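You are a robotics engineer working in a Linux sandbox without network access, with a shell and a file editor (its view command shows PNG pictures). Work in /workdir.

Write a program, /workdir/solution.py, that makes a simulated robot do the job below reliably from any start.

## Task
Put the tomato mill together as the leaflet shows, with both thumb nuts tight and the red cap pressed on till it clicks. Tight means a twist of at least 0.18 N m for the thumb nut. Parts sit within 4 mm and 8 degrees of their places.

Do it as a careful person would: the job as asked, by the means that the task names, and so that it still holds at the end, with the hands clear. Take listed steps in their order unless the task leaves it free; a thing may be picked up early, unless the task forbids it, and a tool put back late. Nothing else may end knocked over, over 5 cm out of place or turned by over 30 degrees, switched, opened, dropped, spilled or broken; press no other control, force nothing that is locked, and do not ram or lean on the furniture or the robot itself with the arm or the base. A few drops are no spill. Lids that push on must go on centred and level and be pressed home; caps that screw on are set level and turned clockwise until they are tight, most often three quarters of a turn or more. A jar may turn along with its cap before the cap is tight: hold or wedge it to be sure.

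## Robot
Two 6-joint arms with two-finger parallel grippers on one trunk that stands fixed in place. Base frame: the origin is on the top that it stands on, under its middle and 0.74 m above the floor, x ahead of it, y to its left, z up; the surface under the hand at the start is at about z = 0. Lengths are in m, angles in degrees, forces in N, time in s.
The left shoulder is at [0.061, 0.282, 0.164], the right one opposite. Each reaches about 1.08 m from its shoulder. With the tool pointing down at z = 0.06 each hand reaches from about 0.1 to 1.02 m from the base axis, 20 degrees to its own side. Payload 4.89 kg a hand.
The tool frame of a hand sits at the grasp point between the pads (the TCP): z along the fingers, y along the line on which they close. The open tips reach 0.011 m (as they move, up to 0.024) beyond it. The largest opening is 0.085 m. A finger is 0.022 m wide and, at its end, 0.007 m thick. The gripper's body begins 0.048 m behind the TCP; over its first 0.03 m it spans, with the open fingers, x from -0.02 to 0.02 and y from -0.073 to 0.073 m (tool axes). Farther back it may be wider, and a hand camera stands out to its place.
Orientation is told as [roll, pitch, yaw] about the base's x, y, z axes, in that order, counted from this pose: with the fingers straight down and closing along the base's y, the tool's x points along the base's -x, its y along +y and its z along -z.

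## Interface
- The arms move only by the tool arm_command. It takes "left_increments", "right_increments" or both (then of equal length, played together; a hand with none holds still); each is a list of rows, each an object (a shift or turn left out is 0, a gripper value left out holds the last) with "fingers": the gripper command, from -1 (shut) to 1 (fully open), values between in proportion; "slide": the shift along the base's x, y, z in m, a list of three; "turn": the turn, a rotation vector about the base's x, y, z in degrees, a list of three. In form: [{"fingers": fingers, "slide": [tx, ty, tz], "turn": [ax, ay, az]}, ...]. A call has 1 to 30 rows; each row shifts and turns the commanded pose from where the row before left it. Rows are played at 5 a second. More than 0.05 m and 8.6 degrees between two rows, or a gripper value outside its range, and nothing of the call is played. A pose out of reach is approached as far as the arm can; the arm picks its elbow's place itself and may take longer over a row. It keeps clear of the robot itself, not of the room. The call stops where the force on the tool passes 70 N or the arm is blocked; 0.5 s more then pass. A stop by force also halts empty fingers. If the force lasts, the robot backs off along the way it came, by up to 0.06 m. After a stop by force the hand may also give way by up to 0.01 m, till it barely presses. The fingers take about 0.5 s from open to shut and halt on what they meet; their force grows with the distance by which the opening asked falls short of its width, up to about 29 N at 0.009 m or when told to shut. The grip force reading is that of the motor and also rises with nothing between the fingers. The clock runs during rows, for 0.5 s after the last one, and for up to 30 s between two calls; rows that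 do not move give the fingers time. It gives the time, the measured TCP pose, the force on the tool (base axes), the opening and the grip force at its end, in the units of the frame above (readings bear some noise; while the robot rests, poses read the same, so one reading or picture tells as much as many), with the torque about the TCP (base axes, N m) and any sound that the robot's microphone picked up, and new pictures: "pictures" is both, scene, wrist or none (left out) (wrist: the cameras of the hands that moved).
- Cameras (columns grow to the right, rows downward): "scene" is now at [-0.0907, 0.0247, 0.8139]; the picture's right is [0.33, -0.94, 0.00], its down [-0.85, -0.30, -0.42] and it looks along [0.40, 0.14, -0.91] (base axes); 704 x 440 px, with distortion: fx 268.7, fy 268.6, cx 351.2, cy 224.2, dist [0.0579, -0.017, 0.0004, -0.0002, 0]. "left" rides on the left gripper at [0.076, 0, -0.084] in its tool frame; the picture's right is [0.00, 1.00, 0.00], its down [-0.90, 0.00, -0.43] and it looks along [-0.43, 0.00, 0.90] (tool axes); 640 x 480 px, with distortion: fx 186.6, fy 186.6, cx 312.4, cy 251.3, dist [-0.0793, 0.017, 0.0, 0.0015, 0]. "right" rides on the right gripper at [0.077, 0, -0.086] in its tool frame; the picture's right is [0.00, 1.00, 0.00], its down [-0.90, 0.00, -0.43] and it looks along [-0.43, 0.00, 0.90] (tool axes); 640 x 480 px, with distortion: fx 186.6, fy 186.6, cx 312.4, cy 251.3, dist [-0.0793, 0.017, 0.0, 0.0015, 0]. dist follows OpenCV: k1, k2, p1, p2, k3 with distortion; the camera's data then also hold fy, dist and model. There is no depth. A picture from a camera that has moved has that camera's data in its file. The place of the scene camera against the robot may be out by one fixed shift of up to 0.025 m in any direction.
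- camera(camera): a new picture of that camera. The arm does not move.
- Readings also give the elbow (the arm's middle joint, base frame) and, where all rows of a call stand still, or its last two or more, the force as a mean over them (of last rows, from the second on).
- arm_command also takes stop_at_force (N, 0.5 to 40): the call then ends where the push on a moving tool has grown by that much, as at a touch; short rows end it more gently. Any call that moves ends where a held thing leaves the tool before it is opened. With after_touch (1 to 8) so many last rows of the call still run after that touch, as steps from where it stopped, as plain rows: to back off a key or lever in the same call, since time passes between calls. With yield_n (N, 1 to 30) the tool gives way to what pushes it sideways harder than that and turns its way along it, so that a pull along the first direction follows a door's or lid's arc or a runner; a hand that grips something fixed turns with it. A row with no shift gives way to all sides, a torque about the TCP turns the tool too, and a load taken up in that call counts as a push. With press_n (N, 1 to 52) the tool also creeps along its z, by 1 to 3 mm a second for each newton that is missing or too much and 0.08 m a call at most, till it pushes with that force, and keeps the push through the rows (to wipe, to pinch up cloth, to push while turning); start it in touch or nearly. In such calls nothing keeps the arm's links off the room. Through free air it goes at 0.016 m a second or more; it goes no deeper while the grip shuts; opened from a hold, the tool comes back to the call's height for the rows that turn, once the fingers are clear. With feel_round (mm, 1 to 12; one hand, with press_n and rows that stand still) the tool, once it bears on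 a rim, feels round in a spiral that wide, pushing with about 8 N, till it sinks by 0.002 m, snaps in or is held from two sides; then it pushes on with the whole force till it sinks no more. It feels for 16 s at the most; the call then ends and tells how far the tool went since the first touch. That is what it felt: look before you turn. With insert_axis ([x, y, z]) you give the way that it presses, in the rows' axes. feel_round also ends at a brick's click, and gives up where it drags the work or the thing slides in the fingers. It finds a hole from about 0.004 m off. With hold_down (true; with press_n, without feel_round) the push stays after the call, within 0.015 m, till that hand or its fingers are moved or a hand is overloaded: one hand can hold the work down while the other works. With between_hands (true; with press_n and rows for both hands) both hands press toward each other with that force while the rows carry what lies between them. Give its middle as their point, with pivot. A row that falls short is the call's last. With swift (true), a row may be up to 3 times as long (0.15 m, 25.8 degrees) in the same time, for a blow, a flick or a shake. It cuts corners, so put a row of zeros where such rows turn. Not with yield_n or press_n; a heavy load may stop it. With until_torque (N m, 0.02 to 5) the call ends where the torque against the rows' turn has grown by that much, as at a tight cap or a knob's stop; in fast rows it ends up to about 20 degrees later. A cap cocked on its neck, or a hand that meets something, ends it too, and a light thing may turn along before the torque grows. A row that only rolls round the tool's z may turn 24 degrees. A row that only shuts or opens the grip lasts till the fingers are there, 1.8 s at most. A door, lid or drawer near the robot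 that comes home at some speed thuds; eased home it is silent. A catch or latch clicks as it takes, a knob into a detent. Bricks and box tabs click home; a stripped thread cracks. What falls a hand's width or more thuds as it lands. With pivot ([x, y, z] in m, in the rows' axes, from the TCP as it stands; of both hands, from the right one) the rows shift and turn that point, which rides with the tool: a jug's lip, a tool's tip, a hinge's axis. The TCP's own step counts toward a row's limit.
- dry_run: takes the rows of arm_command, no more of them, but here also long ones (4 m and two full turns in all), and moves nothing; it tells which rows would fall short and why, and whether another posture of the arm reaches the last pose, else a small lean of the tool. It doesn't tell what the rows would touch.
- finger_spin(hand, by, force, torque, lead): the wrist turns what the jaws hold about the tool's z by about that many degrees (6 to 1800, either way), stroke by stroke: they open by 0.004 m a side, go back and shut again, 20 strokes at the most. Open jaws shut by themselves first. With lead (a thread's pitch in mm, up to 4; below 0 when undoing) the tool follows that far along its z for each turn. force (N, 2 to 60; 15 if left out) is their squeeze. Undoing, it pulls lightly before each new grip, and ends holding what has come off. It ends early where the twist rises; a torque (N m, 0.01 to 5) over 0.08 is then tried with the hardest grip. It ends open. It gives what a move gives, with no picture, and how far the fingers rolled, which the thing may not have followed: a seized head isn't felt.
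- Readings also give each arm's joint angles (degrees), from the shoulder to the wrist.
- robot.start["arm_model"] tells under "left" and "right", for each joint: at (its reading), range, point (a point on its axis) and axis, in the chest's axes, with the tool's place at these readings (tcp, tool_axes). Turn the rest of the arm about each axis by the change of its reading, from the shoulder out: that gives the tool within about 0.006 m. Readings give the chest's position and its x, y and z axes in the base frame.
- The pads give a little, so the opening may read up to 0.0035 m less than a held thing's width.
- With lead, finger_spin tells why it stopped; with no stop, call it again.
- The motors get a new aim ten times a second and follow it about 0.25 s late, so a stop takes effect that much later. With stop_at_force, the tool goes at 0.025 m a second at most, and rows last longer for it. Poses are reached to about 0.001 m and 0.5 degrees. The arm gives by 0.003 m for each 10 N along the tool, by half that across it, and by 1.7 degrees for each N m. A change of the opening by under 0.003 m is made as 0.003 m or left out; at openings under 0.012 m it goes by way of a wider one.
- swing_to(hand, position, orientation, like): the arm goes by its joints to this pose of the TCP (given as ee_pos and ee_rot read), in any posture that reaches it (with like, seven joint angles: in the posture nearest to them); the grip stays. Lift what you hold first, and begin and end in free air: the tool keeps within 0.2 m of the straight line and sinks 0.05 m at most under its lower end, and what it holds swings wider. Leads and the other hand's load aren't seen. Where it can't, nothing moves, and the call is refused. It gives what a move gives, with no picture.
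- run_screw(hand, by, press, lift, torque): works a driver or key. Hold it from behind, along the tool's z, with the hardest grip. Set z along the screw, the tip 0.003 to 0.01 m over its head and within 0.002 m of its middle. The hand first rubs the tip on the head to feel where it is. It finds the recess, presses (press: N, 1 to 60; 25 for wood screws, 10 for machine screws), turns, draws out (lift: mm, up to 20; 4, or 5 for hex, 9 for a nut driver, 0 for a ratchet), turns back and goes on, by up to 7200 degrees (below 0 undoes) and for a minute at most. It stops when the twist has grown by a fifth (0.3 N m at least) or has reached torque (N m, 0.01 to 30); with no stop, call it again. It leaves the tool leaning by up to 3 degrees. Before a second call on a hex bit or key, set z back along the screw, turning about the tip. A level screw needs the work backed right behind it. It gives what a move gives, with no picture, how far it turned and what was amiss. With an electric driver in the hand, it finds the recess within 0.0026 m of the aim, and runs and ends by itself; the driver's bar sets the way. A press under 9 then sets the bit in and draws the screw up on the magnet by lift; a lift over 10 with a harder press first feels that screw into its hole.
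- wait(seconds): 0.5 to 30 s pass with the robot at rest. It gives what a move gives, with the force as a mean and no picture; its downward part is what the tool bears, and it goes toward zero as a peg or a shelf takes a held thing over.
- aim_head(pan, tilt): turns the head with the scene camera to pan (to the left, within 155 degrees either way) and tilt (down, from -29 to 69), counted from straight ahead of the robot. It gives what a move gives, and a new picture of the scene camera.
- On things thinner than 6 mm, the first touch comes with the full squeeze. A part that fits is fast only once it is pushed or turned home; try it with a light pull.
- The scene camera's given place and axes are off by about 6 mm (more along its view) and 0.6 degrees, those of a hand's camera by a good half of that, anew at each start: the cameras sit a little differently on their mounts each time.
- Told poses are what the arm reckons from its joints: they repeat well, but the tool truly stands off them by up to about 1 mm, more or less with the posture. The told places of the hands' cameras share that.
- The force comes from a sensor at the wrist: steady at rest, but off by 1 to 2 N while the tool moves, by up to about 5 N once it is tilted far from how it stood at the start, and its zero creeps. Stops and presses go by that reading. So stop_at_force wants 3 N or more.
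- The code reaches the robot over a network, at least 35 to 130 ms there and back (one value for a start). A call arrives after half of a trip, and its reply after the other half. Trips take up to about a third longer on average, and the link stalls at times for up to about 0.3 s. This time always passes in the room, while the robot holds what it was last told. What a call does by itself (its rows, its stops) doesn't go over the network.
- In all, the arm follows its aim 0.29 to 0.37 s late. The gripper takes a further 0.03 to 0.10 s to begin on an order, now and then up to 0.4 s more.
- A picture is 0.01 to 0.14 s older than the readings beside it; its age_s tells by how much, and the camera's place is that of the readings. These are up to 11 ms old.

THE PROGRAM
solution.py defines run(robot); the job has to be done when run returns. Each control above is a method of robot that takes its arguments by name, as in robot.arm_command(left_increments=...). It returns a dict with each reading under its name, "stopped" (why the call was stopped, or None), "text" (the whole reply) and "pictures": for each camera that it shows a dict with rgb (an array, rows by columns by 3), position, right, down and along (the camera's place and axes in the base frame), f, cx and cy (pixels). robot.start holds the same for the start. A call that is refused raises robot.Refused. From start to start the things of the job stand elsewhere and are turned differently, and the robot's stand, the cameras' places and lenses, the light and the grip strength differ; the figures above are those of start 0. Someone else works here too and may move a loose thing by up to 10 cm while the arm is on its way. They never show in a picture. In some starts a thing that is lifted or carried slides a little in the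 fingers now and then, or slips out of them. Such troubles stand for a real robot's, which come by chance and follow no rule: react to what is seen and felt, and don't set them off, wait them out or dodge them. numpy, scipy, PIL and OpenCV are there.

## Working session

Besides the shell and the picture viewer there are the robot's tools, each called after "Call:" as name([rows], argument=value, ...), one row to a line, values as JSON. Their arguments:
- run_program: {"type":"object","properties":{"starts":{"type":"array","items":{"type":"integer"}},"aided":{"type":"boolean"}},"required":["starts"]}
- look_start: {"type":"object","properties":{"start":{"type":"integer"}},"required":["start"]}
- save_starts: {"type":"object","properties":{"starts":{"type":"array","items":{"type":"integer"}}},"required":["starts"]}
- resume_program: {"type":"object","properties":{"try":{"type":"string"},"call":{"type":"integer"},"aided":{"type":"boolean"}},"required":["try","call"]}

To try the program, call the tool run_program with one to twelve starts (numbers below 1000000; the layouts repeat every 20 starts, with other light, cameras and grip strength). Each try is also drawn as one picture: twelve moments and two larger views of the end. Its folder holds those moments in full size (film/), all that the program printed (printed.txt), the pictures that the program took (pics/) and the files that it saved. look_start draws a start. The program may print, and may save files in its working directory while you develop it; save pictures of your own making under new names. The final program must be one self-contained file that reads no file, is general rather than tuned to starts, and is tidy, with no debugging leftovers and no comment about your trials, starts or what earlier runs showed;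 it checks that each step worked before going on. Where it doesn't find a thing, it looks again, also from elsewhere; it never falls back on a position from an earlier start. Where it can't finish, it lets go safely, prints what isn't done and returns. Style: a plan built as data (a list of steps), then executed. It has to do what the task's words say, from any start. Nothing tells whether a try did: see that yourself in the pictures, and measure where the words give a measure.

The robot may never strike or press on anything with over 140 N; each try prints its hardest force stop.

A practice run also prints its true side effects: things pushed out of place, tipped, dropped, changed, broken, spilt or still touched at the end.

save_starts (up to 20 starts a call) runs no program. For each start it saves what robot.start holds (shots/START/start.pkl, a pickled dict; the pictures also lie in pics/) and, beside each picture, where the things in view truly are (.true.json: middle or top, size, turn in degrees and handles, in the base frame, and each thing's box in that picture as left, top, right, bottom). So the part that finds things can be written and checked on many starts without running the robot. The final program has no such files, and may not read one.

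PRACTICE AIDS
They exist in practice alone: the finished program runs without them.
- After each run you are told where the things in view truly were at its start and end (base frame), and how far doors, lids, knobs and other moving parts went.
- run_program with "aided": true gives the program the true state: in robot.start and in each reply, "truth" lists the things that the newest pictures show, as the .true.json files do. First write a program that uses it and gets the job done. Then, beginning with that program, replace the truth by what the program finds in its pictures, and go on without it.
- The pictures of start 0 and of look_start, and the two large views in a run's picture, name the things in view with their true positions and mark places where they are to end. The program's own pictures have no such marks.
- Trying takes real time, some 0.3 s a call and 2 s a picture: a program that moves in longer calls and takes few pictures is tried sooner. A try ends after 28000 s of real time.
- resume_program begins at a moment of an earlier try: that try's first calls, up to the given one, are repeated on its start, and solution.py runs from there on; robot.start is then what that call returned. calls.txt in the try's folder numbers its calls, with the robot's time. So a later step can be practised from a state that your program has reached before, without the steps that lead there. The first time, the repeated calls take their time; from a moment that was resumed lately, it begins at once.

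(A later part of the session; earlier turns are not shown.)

```bash
cd /workdir; cat src/c_shapes.py src/d_view.py src/d_zfind.py
```

```text
# ---------------------------------------------------------------- the things' shapes
# Sizes are written in mm and kept in m. A solid tells its signed distance and its edges (points and tangents).

MM = 0.001


def segment(a, b, spacing):
    a, b = np.asarray(a, float), np.asarray(b, float)
    count = max(2, int(np.linalg.norm(b - a) / spacing))
    points = a + (b - a) * ((np.arange(count) + 0.5) / count)[:, None]
    return np.hstack([points, np.tile(unit(b - a), (count, 1))])


def ring(centre, radius, z, spacing):
    count = max(10, int(2 * np.pi * radius / spacing))
    angle = (np.arange(count) + 0.5) * 2 * np.pi / count
    cos, sin = np.cos(angle), np.sin(angle)
    return np.stack([centre[0] + radius * cos, centre[1] + radius * sin, z + 0 * cos, -sin, cos, 0 * cos], 1)


def overhang(*excess):
    """Signed distance from how far a point lies beyond each pair of faces."""
    excess = np.stack(excess)
    return np.sqrt((np.maximum(excess, 0) ** 2).sum(0)) + np.minimum(excess.max(0), 0)


class Round:
    """A cylinder or cone, perhaps bored. shows: t, b (top, bottom), T, B (the same of the bore), s (sides)."""

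    def __init__(self, colour, z, radius, bore=0, at=(0, 0), shows="tbTs"):
        self.colour, self.shows = colour, shows
        self.z, self.at = np.multiply(z, MM), np.multiply(at, MM)
        self.radius, self.bore = np.broadcast_to(radius, 2) * MM, np.broadcast_to(bore, 2) * MM

    def distance(self, p):
        r, z = np.hypot(p[..., 0] - self.at[0], p[..., 1] - self.at[1]), p[..., 2]
        radial = r - np.interp(z, self.z, self.radius)
        if self.bore.any():
            radial = np.maximum(radial, np.interp(z, self.z, self.bore) - r)
        slope = (self.radius[1] - self.radius[0]) / (self.z[1] - self.z[0])
        return overhang(radial / np.hypot(1, slope), np.maximum(self.z[0] - z, z - self.z[1]))

    def edges(self, eye, spacing):
        rims = {"b": (self.radius[0], 0), "t": (self.radius[1], 1), "B": (self.bore[0], 0), "T": (self.bore[1], 1)}
        found = [ring(self.at, r, self.z[end], spacing) for key, (r, end) in rims.items() if key in self.shows and r]
        dx, dy = eye[:2] - self.at
        level = self.radius[0] + (self.radius[1] - self.radius[0]) * (eye[2] - self.z[0]) / (self.z[1] - self.z[0])
        if "s" in self.shows and abs(level) < np.hypot(dx, dy):
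            for angle in np.arctan2(dy, dx) + np.array([-1, 1]) * np.arccos(level / np.hypot(dx, dy)):
                out = np.array([np.cos(angle), np.sin(angle)])
                found.append(segment(*[(*(self.at + out * r), z) for r, z in zip(self.radius, self.z)], spacing))
        return found

    def points(self, spacing):
        levels = np.linspace(*self.z, int(np.ptp(self.z) / spacing) + 2)
        found = []
        for z in levels:
            inner, outer = np.interp(z, self.z, self.bore), np.interp(z, self.z, self.radius)
            count = int((outer - inner) / spacing) + 1
            found += [ring(self.at, inner + (outer - inner) * (k + 0.5) / count, z, spacing) for k in range(count)]
        return np.vstack(found)[:, :3]


class Hoop:
    """A ring of round wire about the z axis."""

    def __init__(self, colour, z, radius, wire):
        self.colour, self.z, self.radius, self.wire = colour, z * MM, radius * MM, wire * MM

    def distance(self, p):
        return np.hypot(np.hypot(p[..., 0], p[..., 1]) - self.radius, p[..., 2] - self.z) - self.wire

    def edges(self, eye, spacing):
        core = ring((0, 0), self.radius, self.z, spacing)
        aside = np.hstack([unit(np.cross(core[:, 3:], eye - core[:, :3])) * self.wire, 0 * core[:, 3:]])
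        return [core + aside, core - aside]

    def points(self, spacing):
        return ring((0, 0), self.radius, self.z, spacing)[:, :3]


class Block:
    """A box, with round holes (x, radius) or a square one marked on its faces, perhaps leant back about x."""

    def __init__(self, colour, x, y, z, holes=(), square=0, lean=0, shows=True):
        self.colour, self.holes, self.square, self.shows = colour, holes, square * MM, shows
        self.low, self.high = np.transpose([x, y, z]) * MM
        self.axes = spin((1, 0, 0), -lean)

    def distance(self, p):
        p = p @ self.axes
        return overhang(*np.moveaxis(np.maximum(self.low - p, p - self.high), -1, 0))

    def edges(self, eye, spacing):
        if not self.shows:
            return []
        corners = [np.where([i & 1, i & 2, i & 4], self.high, self.low) for i in range(8)]
        found = [segment(corners[i], corners[i | bit], spacing) for i in range(8) for bit in (1, 2, 4) if not i & bit]
        face = self.high[2] if eye[2] > self.high[2] else self.low[2]
        found += [ring((x * MM, 0), radius * MM, face, spacing / 2) for x, radius in self.holes]
        if self.square:
            a = self.square
            found += [segment((a * u, a * v, face), (-a * v, a * u, face), spacing) for u in (-1, 1) for v in (-1, 1)]
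        return [np.hstack([e[:, :3] @ self.axes.T, e[:, 3:] @ self.axes.T]) for e in found]

    def points(self, spacing):
        counts = ((self.high - self.low) / spacing).astype(int) + 1
        grid = np.stack(np.meshgrid(*[(np.arange(n) + 0.5) / n for n in counts]), -1).reshape(-1, 3)
        return (self.low + grid * (self.high - self.low)) @ self.axes.T


class Blade:
    """The paddle's blade: five sixths of a turn of a screw."""

    colour, SWEEP, INNER, OUTER = "pale", np.radians(300), 0.014, 0.049

    def height(self, angle):
        return 0.0223 - 0.0188 * angle / self.SWEEP

    def at(self, radius, angle):
        return np.stack([radius * np.cos(angle), radius * np.sin(angle), self.height(angle) + 0 * radius], -1)

    def distance(self, p):
        r, angle = np.hypot(p[..., 0], p[..., 1]), np.arctan2(p[..., 1], p[..., 0]) % (2 * np.pi)
        past = np.minimum(angle - self.SWEEP, 2 * np.pi - angle) * r
        return overhang(r - self.OUTER, np.abs(p[..., 2] - self.height(angle) + 0.0004) - 0.0008,
                        np.where(angle > self.SWEEP, past, -1))

    def edges(self, eye, spacing):
        angle = np.linspace(0.04, self.SWEEP - 0.04, int(self.SWEEP * self.OUTER / spacing))
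        rim = self.at(self.OUTER, angle)
        return [np.hstack([rim, unit(self.at(self.OUTER, angle + 0.01) - rim)])] + [
            segment(self.at(self.INNER + 0.002, end), self.at(self.OUTER, end), spacing / 1.5) for end in (0.0, self.SWEEP)]

    def points(self, spacing):
        return np.vstack([self.at(r, np.linspace(0.1, self.SWEEP - 0.1, int(self.SWEEP * r / spacing) + 2))
                          for r in np.arange(self.OUTER - 0.003, self.INNER, -spacing)])


class Shape:
    """A kind of thing: its solids, and how far apart its edges are sampled."""

    def __init__(self, solids, spacing):
        self.solids, self.spacing = solids, spacing * MM
        clouds = [solid.points(self.spacing * 2) for solid in solids]
        self.cloud = np.vstack(clouds)
        self.colours = np.concatenate([[solid.colour] * len(cloud) for solid, cloud in zip(solids, clouds)])
        self.middle = (self.cloud.min(0) + self.cloud.max(0)) / 2
        self.extent = np.linalg.norm(self.cloud - self.middle, axis=1).max() + self.spacing * 2

    def distance(self, points):
        return np.min([solid.distance(points) for solid in self.solids], axis=0)

    def edges(self, eye):
        return np.vstack([edge for solid in self.solids for edge in solid.edges(eye, self.spacing)])


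STUD_X, STUD_TOP, RIM_TOP, LEDGE = 0.102, 0.154, 0.130, 0.070

SHAPES = {
    "bowl": Shape([Hoop("blue", 128.2, 87.9, 3.4),
                   Round("pale", (77.6, 126.3), (56.5, 87.5), (53.8, 85.2), shows="B"),
                   Round("pale", (66.7, 70), 56.5, 45.7, shows="B"),
                   Round("pale", (70, 77.6), 56.5, 53.8, shows="")]
                  + [Block("blue", sorted((s * 88, s * 115.8)), (-12.75, 12.75), (122, 129.7)) for s in (-1, 1)]
                  + [Round("pale", (130, 154), 3, at=(s * 102, 0), shows="s") for s in (-1, 1)]
                  + [Round("black", z, r, at=(s * at, t * at), shows="") for s in (-1, 1) for t in (-1, 1)
                     for z, r, at in (((0, 8), 12, 72.5), ((8, 55), 8, 70), ((55, 100), 10, 64))], 4),
    "sieve": Shape([Round("pale", (0, 2.6), 52.8, shows="tb"), Round("pale", (2.6, 18.5), 11, 4.5, shows="tTs")], 3),
    "paddle": Shape([Blade(), Round("pale", (0, 14), 3.7, shows=""), Round("pale", (14, 23.2), 14.2, shows="t"),
                     Round("pale", (23.2, 68.6), 6.35, shows="ts"),
                     Block("pale", (-4.25, 4.25), (-4.25, 4.25), (68.6, 80)),
                     Round("pale", (80, 90), 2.6, shows="ts")], 3),
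    "spring": Shape([Round("black", (1.5, 31.5), 10.2, 7.2, shows="tbs")], 2),
    "bridge": Shape([Block("blue", (-115.9, 115.9), (-12.95, 12.95), (0, 8), holes=((-102, 3.6), (0, 7.05), (102, 3.6)))], 4),
    "nut": Shape([Round("brass", (5, 16), 11.9, 3.7), Round("brass", (0, 5), 7, 3.7, shows="")], 2),
    "crank": Shape([Block("pale", (-12, 12), (-12, 12), (0, 10.3), square=4.4),
                    Block("pale", (12, 76), (-6.75, 6.75), (0, 5)),
                    Round("wood", (5, 28), (9, 12.3), at=(68, 0), shows="s"),
                    Round("wood", (28, 46), (12.3, 8), at=(68, 0), shows="ts")], 2.5),
    "cap": Shape([Round("red", (0, 13.7), 10.8), Round("red", (13.7, 18), (10.8, 7.8), shows="ts")], 2),
    "paddle holder": Shape([Round("wood", (0, 6), 45, shows="tb"), Round("wood", (6, 28), 10, 4.5, shows="tTs")], 3),
    "bridge holder": Shape([Block("wood", (s * 55 - 6, s * 55 + 6), (-30, 30), (0, 12)) for s in (-1, 1)]
                           + [Block("wood", (-49, 49), (s * 26 - 4, s * 26 + 4), (0, 5)) for s in (-1, 1)], 4),
    "leaflet": Shape([Block("pale", (-210, 210), (0, 3), (0, 298), lean=27.5),
                      Block("pale", (-210, 210), (80, 190), (0, 120), shows=False)], 10),
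}


class Thing:
    """A shape at a pose."""

    def __init__(self, kind, frame):
        self.kind, self.shape, self.frame = kind, SHAPES[kind], frame
        self.merit = 0.0

    @property
    def middle(self):
        return carry(self.frame, self.shape.middle)

    def distance(self, points, within=0.06):
        """Signed distance of points in the base frame; beyond `within` only a lower bound."""
        apart = np.linalg.norm(points - self.middle, axis=-1) - self.shape.extent
        near = apart < within
        apart[near] = self.shape.distance(carry(inverse(self.frame), points[near]))
        return apart


# ---------------------------------------------------------------- pictures

TABLE_COLOUR = np.array([1.0, 0.84, 0.42], np.float32)

# Middle and spread of log(red / green), log(blue / green) and log(green) in a balanced picture.
COLOURS = {"table": ((0.17, -0.66, -0.14), (0.025, 0.06, 0.35)),
           "pale": ((0.08, -0.28, -0.25), (0.035, 0.08, 0.4)),
           "black": ((0.15, -0.43, -1.5), (0.07, 0.17, 0.4)),
           "blue": ((-0.11, 0.12, -0.75), (0.09, 0.12, 0.4)),
           "wood": ((0.36, -0.62, -0.72), (0.1, 0.13, 0.3)),
           "brass": ((0.26, -0.95, -0.3), (0.06, 0.17, 0.35)),
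           "red": ((1.05, -0.45, -1.2), (0.22, 0.2, 0.35))}


def sample(image, uv):
    """An image's values at any stack of pixel places."""
    flat = uv.reshape(-1, 2).astype(np.float32)
    padded = np.resize(flat, (len(flat) // 1024 + 1, 1024, 2))
    values = cv2.remap(image, padded, None, cv2.INTER_LINEAR, borderMode=cv2.BORDER_REPLICATE)
    return values.reshape(-1, *image.shape[2:])[:len(flat)].reshape(uv.shape[:-1] + image.shape[2:])


def blur(image, sigma):
    return cv2.GaussianBlur(image, (0, 0), sigma)


def balanced(rgb):
    """The picture with light and colour cast taken out, going by the yellow table."""
    pixels = blur(rgb, 2)[::4, ::4].reshape(-1, 3) + 1
    red, green, blue = pixels.T
    yellow = np.where((green < red * 1.02) & (green > red * 0.68) & (red > np.median(red) * 0.7), 1 - blue / green, 0)
    return rgb * TABLE_COLOUR / np.median(pixels[yellow >= np.percentile(yellow, 95) - 0.1], axis=0)


def gripper_hulls(opening):
    """Convex pieces, in the tool frame, that cover the gripper as its camera sees it."""
    tip, half = tip_reach(opening), opening / 2
    pieces = [[(x, y, z) for x in (-0.03, 0.03) for y in (-0.04, 0.04) for z in (-0.059, -0.1)]]
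    for side in (-1, 1):
        pad = [(half, tip), (half + 0.007, tip), (half + 0.013, tip - 0.012), (half, tip - 0.04), (half + 0.014, tip - 0.04)]
        link = [(half + 0.001, tip - 0.04), (half + 0.03, tip - 0.044), (0.004 + half / 8, -0.075), (0.08 + half / 4, -0.095)]
        pieces += [[(x, side * y, z) for x in (-0.011, 0.011) for y, z in pad],
                   [(x, side * y, z) for x in (-0.012, 0.014) for y, z in link]]
    return [np.array(piece) for piece in pieces]


class View:
    """A picture of a hand's camera, with the hand's pose and the robot's balls when it was taken."""

    def __init__(self, picture, tool, opening, robot, mount):
        self.rgb = balanced(picture["rgb"].astype(np.float32))
        self.lens = picture["f"], picture["fy"], picture["cx"], picture["cy"], picture["dist"]
        self.told = pose(picture["position"], np.transpose([picture["right"], picture["down"], picture["along"]]))
        self.tool, self.opening, self.robot, self.load = tool, opening, robot, None
        self.set_mount(mount)

    def set_mount(self, mount):
        """Correct the camera's told place, and mark the pixels that the gripper leaves free."""
        self.frame = self.told @ mount
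        self.eye = self.frame[:3, 3]
        self.free = np.zeros(self.rgb.shape[:2], np.float32)
        self.free[4:-4, 4:-4] = 1
        for piece in gripper_hulls(self.opening):
            cv2.fillConvexPoly(self.free, cv2.convexHull(self.project(carry(self.tool, piece)).astype(np.int32)), 0)
        self.free = cv2.erode(self.free, np.ones((3, 3)))

    def project(self, points, frame=None):
        frame = self.frame if frame is None else frame
        local = (points - frame[:3, 3]) @ frame[:3, :3]
        depth = np.maximum(local[..., 2], 1e-3)
        x, y = np.clip(local[..., 0] / depth, -9, 9), np.clip(local[..., 1] / depth, -9, 9)
        fx, fy, cx, cy, (k1, k2, p1, p2, _) = self.lens
        r2 = np.minimum(x * x + y * y, 6)
        bulge = 1 + r2 * (k1 + k2 * r2)
        return np.stack([fx * (x * bulge + 2 * p1 * x * y + p2 * (r2 + 2 * x * x)) + cx,
                         fy * (y * bulge + 2 * p2 * x * y + p1 * (r2 + 2 * y * y)) + cy], -1)

    def shows(self, points, things):
        """Which points lie in the picture with neither the robot nor one of the things before them."""
        shown = sample(self.free, self.project(points)) > 0.99
        points = points[shown]
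        rays, lengths = unit(self.eye - points), np.linalg.norm(self.eye - points, axis=1)[:, None]

        def chords(centres, radii):
            from_eye = rays @ (self.eye - centres).T
            half = np.sqrt(np.maximum(radii ** 2 - ((self.eye - centres) ** 2).sum(1) + from_eye ** 2, 0))
            return np.maximum(lengths - from_eye - half, 0.0012), np.minimum(lengths - from_eye + half, lengths)

        clear = np.greater_equal(*chords(self.robot[:, :3], self.robot[:, 3])).all(1)
        for thing in [*things, self.load] if self.load else things:
            gone, end = np.squeeze(chords(thing.middle[None], thing.shape.extent), -1)
            for _ in range(30):
                live = np.flatnonzero(clear & (gone < end))
                if not len(live):
                    break
                apart = thing.distance(points[live] + rays[live] * gone[live, None])
                clear[live[apart < -0.0002]] = False
                gone[live] += np.maximum(apart, 0) + 0.0012
        shown[shown] = clear
        return shown

    def level(self, points, height):
        """Where the camera's rays through the points pass a height."""
        return self.eye + (points - self.eye) * (height - self.eye[2]) / (points[..., 2:] - self.eye[2])

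    def outline(self, thing, things=None):
        """The thing's edge points in its own frame, their pixels and normals; given things, only those shown."""
        edges = thing.shape.edges(carry(inverse(thing.frame), self.eye))
        if things is not None:
            edges = edges[self.shows(carry(thing.frame, edges[:, :3]), [thing, *things])]
        return edges

    def trace(self, frame, edges, camera=None):
        """Where edge points fall in the picture, and the edges' normals there."""
        uv = self.project(carry(frame, edges[:, :3]), camera)
        along = unit(self.project(carry(frame, edges[:, :3] + edges[:, 3:] * 1e-4), camera) - uv)
        return uv, along[:, ::-1] * (-1, 1)

    def nearest_edges(self, uv, normals, radius):
        """For each pixel place, how far along its normal the likeliest edge lies, and how strong it is."""
        steps = np.arange(-radius - 2, radius + 2.01, 0.25)
        line = uv[:, None] + normals[:, None] * steps[:, None]
        profile = sum(sample(self.rgb, line + normals[:, None, ::-1] * (-k, k)) for k in (-1, 0, 1)) / 3
        slope = np.linalg.norm(gaussian_filter1d(profile, 2.5, axis=1, order=1), axis=2) * 4
        before, here, after = slope[:, 7:-9], slope[:, 8:-8], slope[:, 9:-7]
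        merit = np.sqrt(here) * (here >= before) * (here > after) * np.exp(-0.85 * (steps[8:-8] / radius) ** 2)
        best = np.arange(len(uv)), merit.argmax(1)
        bend = np.minimum(before[best] - 2 * here[best] + after[best], -1e-9)
        return steps[8:-8][best[1]] + 0.125 * (before[best] - after[best]) / bend, here[best] * (merit[best] > 0)

    @cached_property
    def grain(self):
        """At each pixel, the direction across the edge there as a doubled angle; short where there is no edge."""
        smooth = blur(self.rgb, 0.7)
        du, dv = cv2.Sobel(smooth, -1, 1, 0, scale=1 / 8), cv2.Sobel(smooth, -1, 0, 1, scale=1 / 8)
        uu, vv, uv = (blur(product.sum(2), 0.9) for product in (du * du, dv * dv, du * dv))
        return np.dstack([uu - vv, 2 * uv]) / (uu + vv + 0.03 ** 2)[..., None]

    @cached_property
    def soft_grain(self):
        return blur(self.grain * self.free[..., None], 0.8)

    @cached_property
    def tints(self):
        """For each colour, how likely each pixel is to show it."""
        red, green, blue = np.moveaxis(np.log(blur(self.rgb, 0.7) + 0.02), -1, 0)
        features = np.dstack([red - green, blue - green, green])
        odds = {name: (1 + (((features - np.float32(middle)) / np.float32(spread)) ** 2).sum(2) / 8) ** -5.5
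                      / np.float32(np.prod(spread) ** 0.5) for name, (middle, spread) in COLOURS.items()}
        total = sum(odds.values()) + 0.05
        return {name: chance / total for name, chance in odds.items()}


def doubled(normals):
    """Directions as their doubled angles, so that opposite ones are alike."""
    return np.stack([normals[:, 0] ** 2 - normals[:, 1] ** 2, 2 * normals[:, 0] * normals[:, 1]], -1)


def nudged(frame, step):
    """A frame shifted (m) and turned (degrees) along its own axes."""
    return frame @ pose(step[:3], spin(step[3:], 1))


def settle_on(misfit, spread, start, scale):
    """Robust least squares, each unknown held near zero within its spread."""
    free = np.flatnonzero(spread)
    x, probes = start.copy(), np.diag(spread * 1e-3)[free]
    for _ in range(4):
        error = misfit(x)
        slopes = np.stack([misfit(x + probe) - error for probe in probes], 1) * 1e3
        weighted = slopes.T / (1 + (error / scale) ** 2) / (2 * scale) ** 2
        step = np.linalg.solve(weighted @ slopes + np.eye(len(free)), weighted @ error + x[free] / spread[free])
        x[free] -= spread[free] * step
    return x


def fit(views, thing, spread, things=(), radii=(4, 2.5, 1.5, 1.5), about=None, mount=np.zeros(6)):
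    """Move a thing till its edges lie on those in the views; with `mount`, the views' camera too.

    spread: how far it may be off along and about each axis of the frame `about` (else its own), in m and degrees.
    Gives the thing as fitted and the change to the camera's mount.
    """
    about = thing.frame if about is None else about
    within = inverse(about) @ thing.frame
    x, outlines = np.zeros(12), []
    for turn, radius in enumerate(radii):
        now = Thing(thing.kind, nudged(about, x[:6]) @ within)
        if turn % 2 == 0:
            outlines = [(view, view.outline(now, things)) for view in views]
        matches = []
        for view, edges in outlines:
            if len(edges):
                uv, normals = view.trace(now.frame, edges, nudged(view.frame, x[6:]))
                offsets, strength = view.nearest_edges(uv, normals, radius)
                real = strength > 0.02
                matches.append((view, edges[real, :3], (uv + normals * offsets[:, None])[real], normals[real]))
        if not matches:
            break

        def misfit(trial):
            frame = nudged(about, trial[:6]) @ within
            return np.concatenate([((view.project(carry(frame, points), nudged(view.frame, trial[6:])) - uv) * normals).sum(1)
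                                   for view, points, uv, normals in matches])

        x = settle_on(misfit, np.r_[spread, mount], x, max(0.35, radius / 5))
    return Thing(thing.kind, nudged(about, x[:6]) @ within), nudged(np.eye(4), x[6:])


# ---------------------------------------------------------------- finding things

def stance(height, tilt=0.0, toward=0.0):
    """A way to lie: the origin's height in mm, and how far and toward which of its sides the thing's axis leans."""
    return pose(UP * height * MM, spin(spin(UP, toward)[:, 1], tilt))


@dataclass
class Looks:
    """How to spot a kind of thing: a patch or ring of colour (middle and radius in mm), and the ways it may lie."""
    colour: str
    patch: tuple
    radius: float
    stances: list
    yaws: range = range(1)
    spread: tuple = (0.004, 0.004, 0, 0, 0, 0)
    leeway: float = 0.4
    hollow: bool = False


FLAT, LOOSE = (0.004, 0.004, 0, 0, 0, 6), (0.004, 0.004, 0.003, 6, 6, 8)

LOOKS = {
    "bowl": Looks("blue", (0, 0, 128), 88, [stance(0)], range(-180, 0, 6), FLAT, 0.15, True),
    "leaflet": Looks("pale", (0, 45, 85), 130, [stance(0)], range(-150, -29, 3), FLAT, 0.7),
    "bridge": Looks("blue", (0, 0, 8), 60, [stance(12), stance(0)], range(-90, 90, 3), (0.004, 0.004, 0.001, 0, 0, 3)),
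    "sieve": Looks("pale", (0, 0, 3), 48, [stance(0)]),
    "paddle": Looks("pale", (0, 0, 14), 44, [stance(0, 14, 130), stance(14)] + [stance(7, 19, side) for side in range(0, 360, 45)],
                    range(0, 360, 15), LOOSE),
    "paddle holder": Looks("wood", (0, 0, 6), 42, [stance(0)]),
    "crank": Looks("wood", (68, 0, 28), 14, [stance(0)], range(0, 360, 6), FLAT),
    "cap": Looks("red", (0, 0, 10), 12, [stance(0)]),
    "spring": Looks("black", (0, 0, 17), 12, [stance(0)]),
    "nut": Looks("brass", (0, 0, 11), 12, [stance(0)]),
}


def lattice(reach, step):
    """Level shifts on a square grid."""
    line = np.arange(-int(reach / step), int(reach / step) + 1) * step
    return np.stack(np.meshgrid(line, line, [0.0], indexing="ij"), -1)[:, :, 0]


def unclaimed(view, points, colour, things):
    """Which points the view shows with no known thing of that colour before or behind them."""
    return view.shows(view.level(points, 0), [thing for thing in things if colour in thing.shape.colours])


def patches(view, looks, height, middle, reach, things):
    """Places at a height where the view shows a patch that no known thing accounts for, each with its strength."""
    cells = 16 if looks.hollow else 4
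    grid = lattice(reach, looks.radius * MM / cells) + (middle[0], middle[1], height)
    tint = sample(view.tints[looks.colour], view.project(grid))
    lit = tint > 0.2
    lit[lit] = view.shows(grid[lit], things) & unclaimed(view, grid[lit], looks.colour, things)
    radius = np.linalg.norm(lattice(2, 1 / cells), axis=-1)
    inner, outer = np.exp(-((radius - 1) / 0.07) ** 2 if looks.hollow else -radius ** 2), np.exp(-radius ** 2 / 4)
    response = cv2.filter2D(tint * lit, -1, inner / inner.sum() - outer / outer.sum(), borderType=cv2.BORDER_CONSTANT)
    peaks = (response >= cv2.dilate(response, np.ones((7, 7)))) & (response > 0.04)
    return list(zip(response[peaks], grid[peaks]))


def best_poses(views, kind, frames, shifts, count, points=110):
    """Of all frames under all small shifts, those whose edges agree best with the views."""
    scores = np.zeros((len(frames), len(shifts)))
    for view in views:
        for score, frame in zip(scores, frames):
            edges = view.outline(Thing(kind, frame))
            edges = edges[::len(edges) // points + 1]
            uv, normals = view.trace(frame, edges)
            slopes = (view.project(carry(frame, edges[:, :3]) + np.eye(3)[:, None] * MM) - uv) / MM
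            score += (sample(view.soft_grain, uv + np.tensordot(shifts, slopes, 1)) * doubled(normals)).sum(-1).mean(1)
    return [shifted(frames[i], shifts[scores[i].argmax()]) for i in np.argsort(-scores.max(1))[:count]]


def merit(views, thing, things):
    """From 0 to 1, how well the views bear out the thing's edges and its colours."""
    edges, tints = [], []
    every = len(thing.shape.cloud) // 150 + 1
    cloud, colours = carry(thing.frame, thing.shape.cloud[::every]), thing.shape.colours[::every]
    for view in views:
        uv, normals = view.trace(thing.frame, view.outline(thing, things))
        edges.append((sample(view.grain, uv) * doubled(normals)).sum(-1))
        shown = view.shows(cloud + unit(view.eye - cloud) * 0.006, [thing, *things])
        tints += [sample(view.tints[name], view.project(cloud[shown & (colours == name)])) for name in set(colours)]
    edges, tints = np.concatenate(edges), np.concatenate(tints)
    full = len(views[0].outline(thing))
    return edges.sum() / max(len(edges), 0.3 * full) * min(1.0, 0.55 + 0.6 * tints.sum() / (len(tints) + 1))


def home_in(views, thing, things, spread, leeway=0.008):
    """The thing as the views show it, looked for within a small level shift of where it is thought to be."""
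    shifts = lattice(leeway, max(leeway / 8, min(np.linalg.norm(view.eye - thing.middle) for view in views) / 200))
    frame = best_poses(views, thing.kind, [thing.frame], shifts.reshape(-1, 3), 1, 400)[0]
    found = fit(views, Thing(thing.kind, frame), spread, things, about=pose(frame[:3, 3]))[0]
    found.merit = merit(views, found, things)
    return found


def find(views, kind, things, middle=(0.33, 0.0), reach=0.7):
    """The likeliest pose of a kind of thing near a place, apart from the things already known."""
    looks = LOOKS[kind]
    patch = np.multiply(looks.patch, MM)
    height = carry(looks.stances[0], patch)[2]
    seeds = sorted(((strength, place, view) for view in views
                    for strength, place in patches(view, looks, height, middle, reach, things)), key=lambda seed: -seed[0])
    leeway = 0.004 + looks.radius * MM * looks.leeway
    tried, best = [], None
    for _, place, view in seeds:
        if len(tried) == 6 or best and best.merit > 0.62:
            break
        if any(np.linalg.norm(place - other) < leeway * 0.6 for other in tried):
            continue
        tried.append(place)
        near = sorted((v for v in views if v is view or v.shows(place[None], things)[0]),
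                      key=lambda v: np.linalg.norm(v.eye - place) ** 2 / abs(v.eye - place)[2])[:4]
        frames = [pose(axes=spin(UP, yaw)) @ lie for lie in looks.stances for yaw in looks.yaws]
        frames = [shifted(frame, view.level(place, carry(frame, patch)[2]) - carry(frame, patch)) for frame in frames]
        shifts = lattice(leeway, max(leeway / 16, np.linalg.norm(near[0].eye - place) / 140)).reshape(-1, 3)
        for frame in best_poses(near, kind, frames, shifts, 3 if len(looks.stances) > 2 else 1):
            thing = home_in(near, Thing(kind, frame), things, looks.spread, min(leeway, 0.02))
            cloud = carry(thing.frame, thing.shape.cloud[thing.shape.colours == looks.colour])
            own = max(unclaimed(v, cloud[::len(cloud) // 60 + 1], looks.colour, things).mean() for v in near)
            if own > 0.45 and thing.merit > (best.merit if best else 0.3):
                best = thing
    return best
```

```bash
cd /workdir; cat src/e_arm.py src/f_cell.py
```

```text
# ---------------------------------------------------------------- moving an arm

SELF_MARGIN = 0.031
CEILING = 0.38


class Arm:
    """One arm: its readings, the pose it was last told, and the moves it can make."""

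    def __init__(self, cell, side):
        self.cell, self.side = cell, side
        self.linkage = Linkage(side, cell.reply)
        self.aim = self.tool
        self.mount = np.eye(4)
        self.load = self.grasp = None
        self.parked = False

    def read(self, name):
        return self.cell.reply[f"{self.side}_{name}"]

    @property
    def tool(self):
        turn = Rotation.from_euler("xyz", self.read("ee_rot"), degrees=True).as_matrix()
        return pose(self.read("ee_pos"), turn @ FINGERS_DOWN)

    @property
    def other(self):
        return self.cell.arms["right" if self.side == "left" else "left"]

    def balls(self, tools, opening, load=None):
        """The hand, and what it holds, as balls for a stack of tool poses."""
        own = hand_balls(opening)
        if load:
            cloud = load.shape.cloud[::max(1, len(load.shape.cloud) // 90)]
            own = np.vstack([own, np.c_[carry(load.frame, cloud), np.full(len(cloud), 0.003)]])
        centres = np.einsum("nij,kj->nki", tools[:, :3, :3], own[:, :3]) + tools[:, None, :3, 3]
        return np.concatenate([centres, np.broadcast_to(own[:, 3:], centres.shape[:2] + (1,))], -1)

    def body(self, tool=None):
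        """The whole arm as balls."""
        tools = (self.tool if tool is None else tool)[None]
        _, upper, lower = self.linkage.solve(tools)
        return np.vstack([self.linkage.column, upper[0], lower[0], self.balls(tools, WIDEST)[0, :8]])

    def room(self, tools, opening, things, load=None, alone=False):
        """The least gap to the things and to the robot at each tool pose; negative where the arm cannot go.

        alone: as if the other arm were parked.
        """
        tools = np.asarray(tools)
        ok, upper, lower = self.linkage.solve(tools)
        least = np.full(len(tools), -1.0)
        tools, upper, lower = tools[ok], upper[ok], lower[ok]
        if not ok.any():
            return least
        hand = self.balls(tools, opening, load)
        moving, bulk = np.concatenate([hand, lower], 1), np.concatenate([hand[:, :8], lower], 1)
        other = self.other.body(self.other.rest_pose() if alone else None)
        gaps = [gap(bulk, other) - SELF_MARGIN, gap(upper, other) - SELF_MARGIN,
                gap(bulk[:, np.r_[:8, -8:0]], upper[:, :12]) - SELF_MARGIN,
                gap(hand[:, :8], lower[:, :11]) - SELF_MARGIN,
                gap(bulk, self.linkage.column) - SELF_MARGIN,
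                gap(np.concatenate([moving, upper], 1), Linkage.MAST),
                gap(hand, np.vstack([other[:21], self.linkage.column])) - 0.008,
                (bulk[..., 2] - bulk[..., 3]).min(1)]
        gaps += [(thing.distance(moving[..., :3], 0.08) - moving[..., 3]).min(1) for thing in things]
        least[ok] = np.min(gaps, axis=0)
        return least

    def arc(self, a, b):
        """Poses from a to b round the arm's base, the wrist turning the way that its joint allows."""
        hub, ends = self.linkage.hub, []
        for tool in (a, b):
            dx, dy = tool[:2, 3] - hub[:2]
            upright = pose(axes=tool[:3, :3] @ FINGERS_DOWN)
            bearing, yaw = self.linkage.bearing(tool[:3, 3] - tool[:3, 2] * TOOL_LENGTH), yaw_of(upright)
            lean = Rotation.from_matrix(spin(UP, -yaw) @ upright[:3, :3]).as_rotvec(degrees=True)
            ends.append([np.degrees(np.arctan2(dy, dx)), np.hypot(dx, dy), tool[2, 3], bearing + wrap(yaw - bearing), *lean])
        first, change = np.array(ends[0]), np.subtract(ends[1], ends[0])
        length = np.hypot(np.radians(change[0]) * max(ends[0][1], ends[1][1]), change[1])
        rows = max(1, int(np.ceil(max(length / 0.034, np.linalg.norm(change[3:]) / 7.5))))
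        poses = []
        for t in np.arange(rows + 1) / rows:
            around, far, z, yaw, *lean = first + change * t
            position = hub * (1, 1, 0) + spin(UP, around)[:, 0] * far + UP * z
            poses.append(pose(position, spin(UP, yaw) @ spin(lean, 1) @ FINGERS_DOWN))
        return np.array(poses)

    def route(self, a, b, opening, things, load=None):
        """The cheapest heights along the arc from a to b: its poses and cost, or None where there is no way."""
        track = self.arc(a, b)
        levels = np.arange(min(a[2, 3], b[2, 3]), max(CEILING, a[2, 3], b[2, 3]) + 0.012, 0.024)
        first, last = np.abs(levels - a[2, 3]).argmin(), np.abs(levels - b[2, 3]).argmin()
        grid = np.repeat(track[:, None], len(levels), 1)
        grid[:, :, 2, 3] = levels
        grid[0, first], grid[-1, last] = a, b
        room = np.array([self.room(column, opening, things, load) for column in grid])
        room[0, first] = max(room[0, first], 0.003)
        toll = np.where(room > 0.002, 1 + (3 * levels if load else 12 * np.abs(levels - 0.22)) + 30 * np.maximum(1 - room / 0.03, 0) ** 2, np.inf)
        costs, queue, before = {}, [(0.0, (0, first), None)], {}
        while queue:
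            cost, node, parent = heapq.heappop(queue)
            if node in costs:
                continue
            costs[node], before[node] = cost, parent
            for step, climb in ((0, 1), (0, -1), (1, 0), (1, 1), (1, -1)):
                i, j = node[0] + step, node[1] + climb
                if i < len(track) and 0 <= j < len(levels):
                    price = max(toll[i, j], toll[node[0], j], toll[i, node[1]] if step else 0)
                    if np.isfinite(price):
                        heapq.heappush(queue, (cost + price, (i, j), node))
        node = (len(track) - 1, last)
        if node not in costs:
            return None
        cost, poses = costs[node], []
        while before[node]:
            poses.append(grid[node])
            node = before[node]
        return poses[::-1], cost

    def way(self, a, b, opening, things, load=None):
        """A clear way from a to b, straight along the arc or else by way of a place in the open."""
        direct = self.route(a, b, opening, things, load)
        if direct:
            return direct[0]
        for x, y in ((0.36, 0.1), (0.45, 0.35), (0.3, -0.15)):
            via = pose((x, self.linkage.sign * y, 0.3), tool_axes(-self.linkage.sign * 30))
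            legs = [self.route(p, q, opening, things, load) for p, q in ((a, via), (via, b))]
            if all(legs):
                return legs[0][0] + legs[1][0]
        return None

    def play(self, poses, opening=None, **options):
        """Send the tool through the poses; True unless it was stopped or fell short."""
        poses = [p for a, b in zip([self.aim] + list(poses), poses) for p in straight(a, b, 0.048, 8.4)]
        for first in range(0, len(poses), 30):
            batch = poses[first:first + 30]
            rows = [{"slide": (b[:3, 3] - a[:3, 3]).tolist(), "turn": turn_between(a, b).tolist()}
                    for a, b in zip([self.aim] + batch, batch)]
            if opening is not None:
                rows[0]["fingers"] = float(np.clip(2 * opening / WIDEST - 1, -1, 1))
            reply = self.cell.call("arm_command", **{f"{self.side}_increments": rows}, **options)
            stopped = reply["stopped"] or "out of reach" in reply["text"]
            self.aim = self.tool if stopped else batch[-1]
            self.check_load()
            if stopped:
                return False
        return True

    def check_load(self):
        if self.load and self.read("opening") < self.grasp.grip.width * MM * 0.4:
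            self.cell.last_place = carry(self.tool, self.load.middle)
            self.load = None
            raise Trouble("it slipped out of the fingers")

    def move(self, poses, opening=None):
        """Send the tool through poses that should be free."""
        if not self.play(poses, opening):
            raise Trouble(f"the {self.side} arm was stopped on its way")

    def fingers(self, opening):
        self.play([self.aim], opening)

    def slide(self, by, step=0.04, **options):
        """Shift the tool straight from where it was last told to be."""
        return self.play(straight(self.aim, shifted(self.aim, by), step), **options)

    def settle(self, goal, attempts=3):
        """Bring the tool onto a pose close by, as nearly as the arm's steps of 1 mm and half a degree allow."""
        for attempt in range(attempts):
            steps = np.r_[(goal[:3, 3] - self.tool[:3, 3]) / MM, turn_between(self.tool, goal) * 2]
            steps = np.round(steps) * (np.abs(steps) > 0.5 + 0.1 * attempt)
            if not steps.any():
                return
            self.move([pose(self.aim[:3, 3] + steps[:3] * MM, spin(steps[3:], 0.5) @ self.aim[:3, :3])])

    def command(self, name, **arguments):
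        """A call that moves the tool in a way of its own."""
        reply = self.cell.call(name, **arguments)
        self.aim = self.tool
        self.check_load()
        return reply

    def press(self, way, **how):
        """Push along a way with the tool otherwise at rest."""
        self.command("arm_command", **{f"{self.side}_increments": [{}] * 5}, insert_axis=way.tolist(), **how)

    def look(self):
        picture = self.cell.call("camera", camera=self.side)["pictures"][self.side]
        robot = np.vstack([self.body()[:-12], self.other.body(), Linkage.MAST])
        return View(picture, self.tool, self.read("opening"), robot, self.mount)

    def rest_pose(self, bearing=150, far=0.56):
        turn = self.linkage.sign * bearing
        return pose(self.linkage.hub * (1, 1, 0) + spin(UP, turn)[:, 0] * far + UP * 0.36, tool_axes(turn))

    def park(self):
        """Swing the arm back, close in to its base, where it is out of the other's way."""
        if not self.parked:
            self.go(self.rest_pose(10, 0.36), alone=False)
            self.swing([self.rest_pose(115, 0.34), self.rest_pose()])
            self.parked = True

    def swing(self, stations):
        self.move([p for a, b in zip([self.aim] + stations, stations) for p in self.arc(a, b)[1:]])

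    def go(self, goal, opening=None, alone=True):
        """Travel to a pose by a clear way, the other arm parked first."""
        if alone:
            self.other.park()
        if self.parked:
            self.swing([self.rest_pose(115, 0.34), self.rest_pose(10, 0.36)])
            self.parked = False
        poses = self.way(self.aim, goal, max(self.read("opening"), opening or 0), self.cell.obstacles(), self.load)
        if poses is None:
            raise Trouble(f"the {self.side} arm has no clear way")
        self.move(poses + [goal], opening)


# ---------------------------------------------------------------- knowing where things are

SURVEY = ((0.42, 0.3, 0), (0.38, 0.02, 0), (0.3, -0.28, -60))
PARTS = ("bridge", "sieve", "paddle", "crank", "cap", "spring", "first nut", "second nut")


def kind_of(name):
    return "nut" if name.endswith("nut") else name


class Cell:
    """The robot, and where it believes the things to be."""

    def __init__(self, robot):
        self.robot, self.reply = robot, robot.start
        self.things, self.fitted = {}, []
        self.last_place, self.heard = None, ""
        self.arms = {side: Arm(self, side) for side in ("left", "right")}

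    def call(self, name, **arguments):
        try:
            reply = getattr(self.robot, name)(**arguments)
        except self.robot.Refused as refusal:
            raise Trouble(f"{name} was refused: {refusal}")
        if "left_ee_pos" in reply:
            self.reply = reply
        self.heard += str(reply.get("heard", ""))
        return reply

    def lose(self, name):
        """Give up knowing where a thing is, but for a hint where to look."""
        if name in self.things:
            self.last_place = self.things.pop(name).middle

    def obstacles(self, *but):
        return [thing for name, thing in self.things.items() if name not in but]

    def sweep(self, arm, stations):
        """Pictures from high above the table; stations are (x, y, yaw) as for the left arm."""
        views = []
        for x, y, yaw in stations:
            arm.go(pose((x, arm.linkage.sign * y, 0.31), tool_axes(arm.linkage.sign * yaw)), WIDEST)
            views.append(arm.look())
        return views

    def spot(self, views, name, *where):
        """Look for a thing in the views and note its pose."""
        found = find(views, kind_of(name), self.obstacles(name), *where)
        if found:
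            self.things[name] = found
        return found

    def calibrate(self, arm):
        """Find how a hand's camera truly sits, from three sides of the empty bowl."""
        views = []
        for yaw, height in ((-130, 0.2), (-40, 0.26), (50, 0.2)):
            axes = tool_axes(arm.linkage.sign * yaw)
            arm.go(pose(self.things["bowl"].frame[:3, 3] + UP * height - axes[:, 0] * 0.03, axes))
            views.append(arm.look())
        bowl = self.things["bowl"]
        for radii in ((12, 8, 5, 3), (3, 2, 1.5, 1.5)):
            bowl, change = fit(views, bowl, (0.02, 0.02, 0, 0, 0, 5), radii=radii, mount=(0.005,) * 3 + (0.6,) * 3)
            arm.mount = arm.mount @ change
            for view in views:
                view.set_mount(arm.mount)
        if merit(views, bowl, []) < 0.7:
            raise Trouble("the pictures of the bowl do not agree")
        self.things["bowl"] = bowl
        return views

    def survey(self):
        for arm in self.arms.values():
            arm.slide(UP * max(0.34 - arm.aim[2, 3], 0))
        views = []
        for arm in (self.arms["right"], self.arms["left"]):
            high = self.sweep(arm, SURVEY)
            for name in ("bowl", "leaflet"):
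                if name not in self.things and not self.spot(high, name):
                    raise Trouble(f"the {name} is not to be seen")
            views += self.calibrate(arm) + high
            for view in high:
                view.set_mount(arm.mount)
        self.spot(views, "leaflet")
        for name in PARTS + ("paddle holder",):
            found = self.spot(views, name)
            if name == "bridge" and found and found.frame[2, 3] > 0.006:
                self.things["bridge holder"] = Thing("bridge holder", raised(found.frame, -found.frame[2, 3]))

    def recheck(self, views, name):
        """The thing's pose from close views: where it was, or else somewhere near."""
        thing = self.things[name]
        found = home_in(views, thing, self.obstacles(name), LOOKS[thing.kind].spread)
        if found.merit < 0.5:
            other = find(views, thing.kind, self.obstacles(name), thing.middle, 0.15)
            found = other if other and other.merit > found.merit + 0.03 else found
        if found.merit < 0.38:
            self.lose(name)
            raise Trouble(f"the {name} is not where it was")
        self.things[name] = found
        return found

    def look_round(self, place):
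        """Pictures of a place from several sides, by the first arm that gets there."""
        for arm in sorted(self.arms.values(), key=lambda arm: arm.parked):
            views = []
            for turn in (-100, 0, 100):
                axes = tool_axes(arm.linkage.bearing(place) + turn)
                goal = pose(place * (1, 1, 0) + UP * 0.25 + axes[:, 0] * 0.03, axes)
                if arm.room([goal], WIDEST, self.obstacles(), alone=True)[0] > 0.005:
                    arm.go(goal, WIDEST)
                    views.append(arm.look())
            if views:
                return views
        return []

    def search(self, name):
        """Look for a lost part where it was last, then all over the table."""
        views = [] if self.last_place is None else self.look_round(self.last_place)
        for arm in sorted(self.arms.values(), key=lambda arm: arm.parked):
            if views and self.spot(views, name):
                return
            views += self.sweep(arm, SURVEY)
        if not self.spot(views, name):
            raise Trouble(f"the {name} is not to be found")

    def locate_mill(self, views):
        """Fit the bowl anew; the parts in it go along."""
        before, hiding = self.things["bowl"], self.obstacles("bowl")
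        bowl = home_in(views, before, hiding, (0.004, 0.004, 0.001, 0, 0, 3))
        if bowl.merit < 0.55:
            bowl = find(views[-1:], "bowl", self.obstacles("bowl", *self.fitted), before.middle, 0.25)
        if not bowl or bowl.merit < 0.5:
            raise Trouble("the bowl is not where it was")
        for name in self.fitted:
            self.things[name].frame = bowl.frame @ inverse(before.frame) @ self.things[name].frame
        self.things["bowl"] = bowl
```

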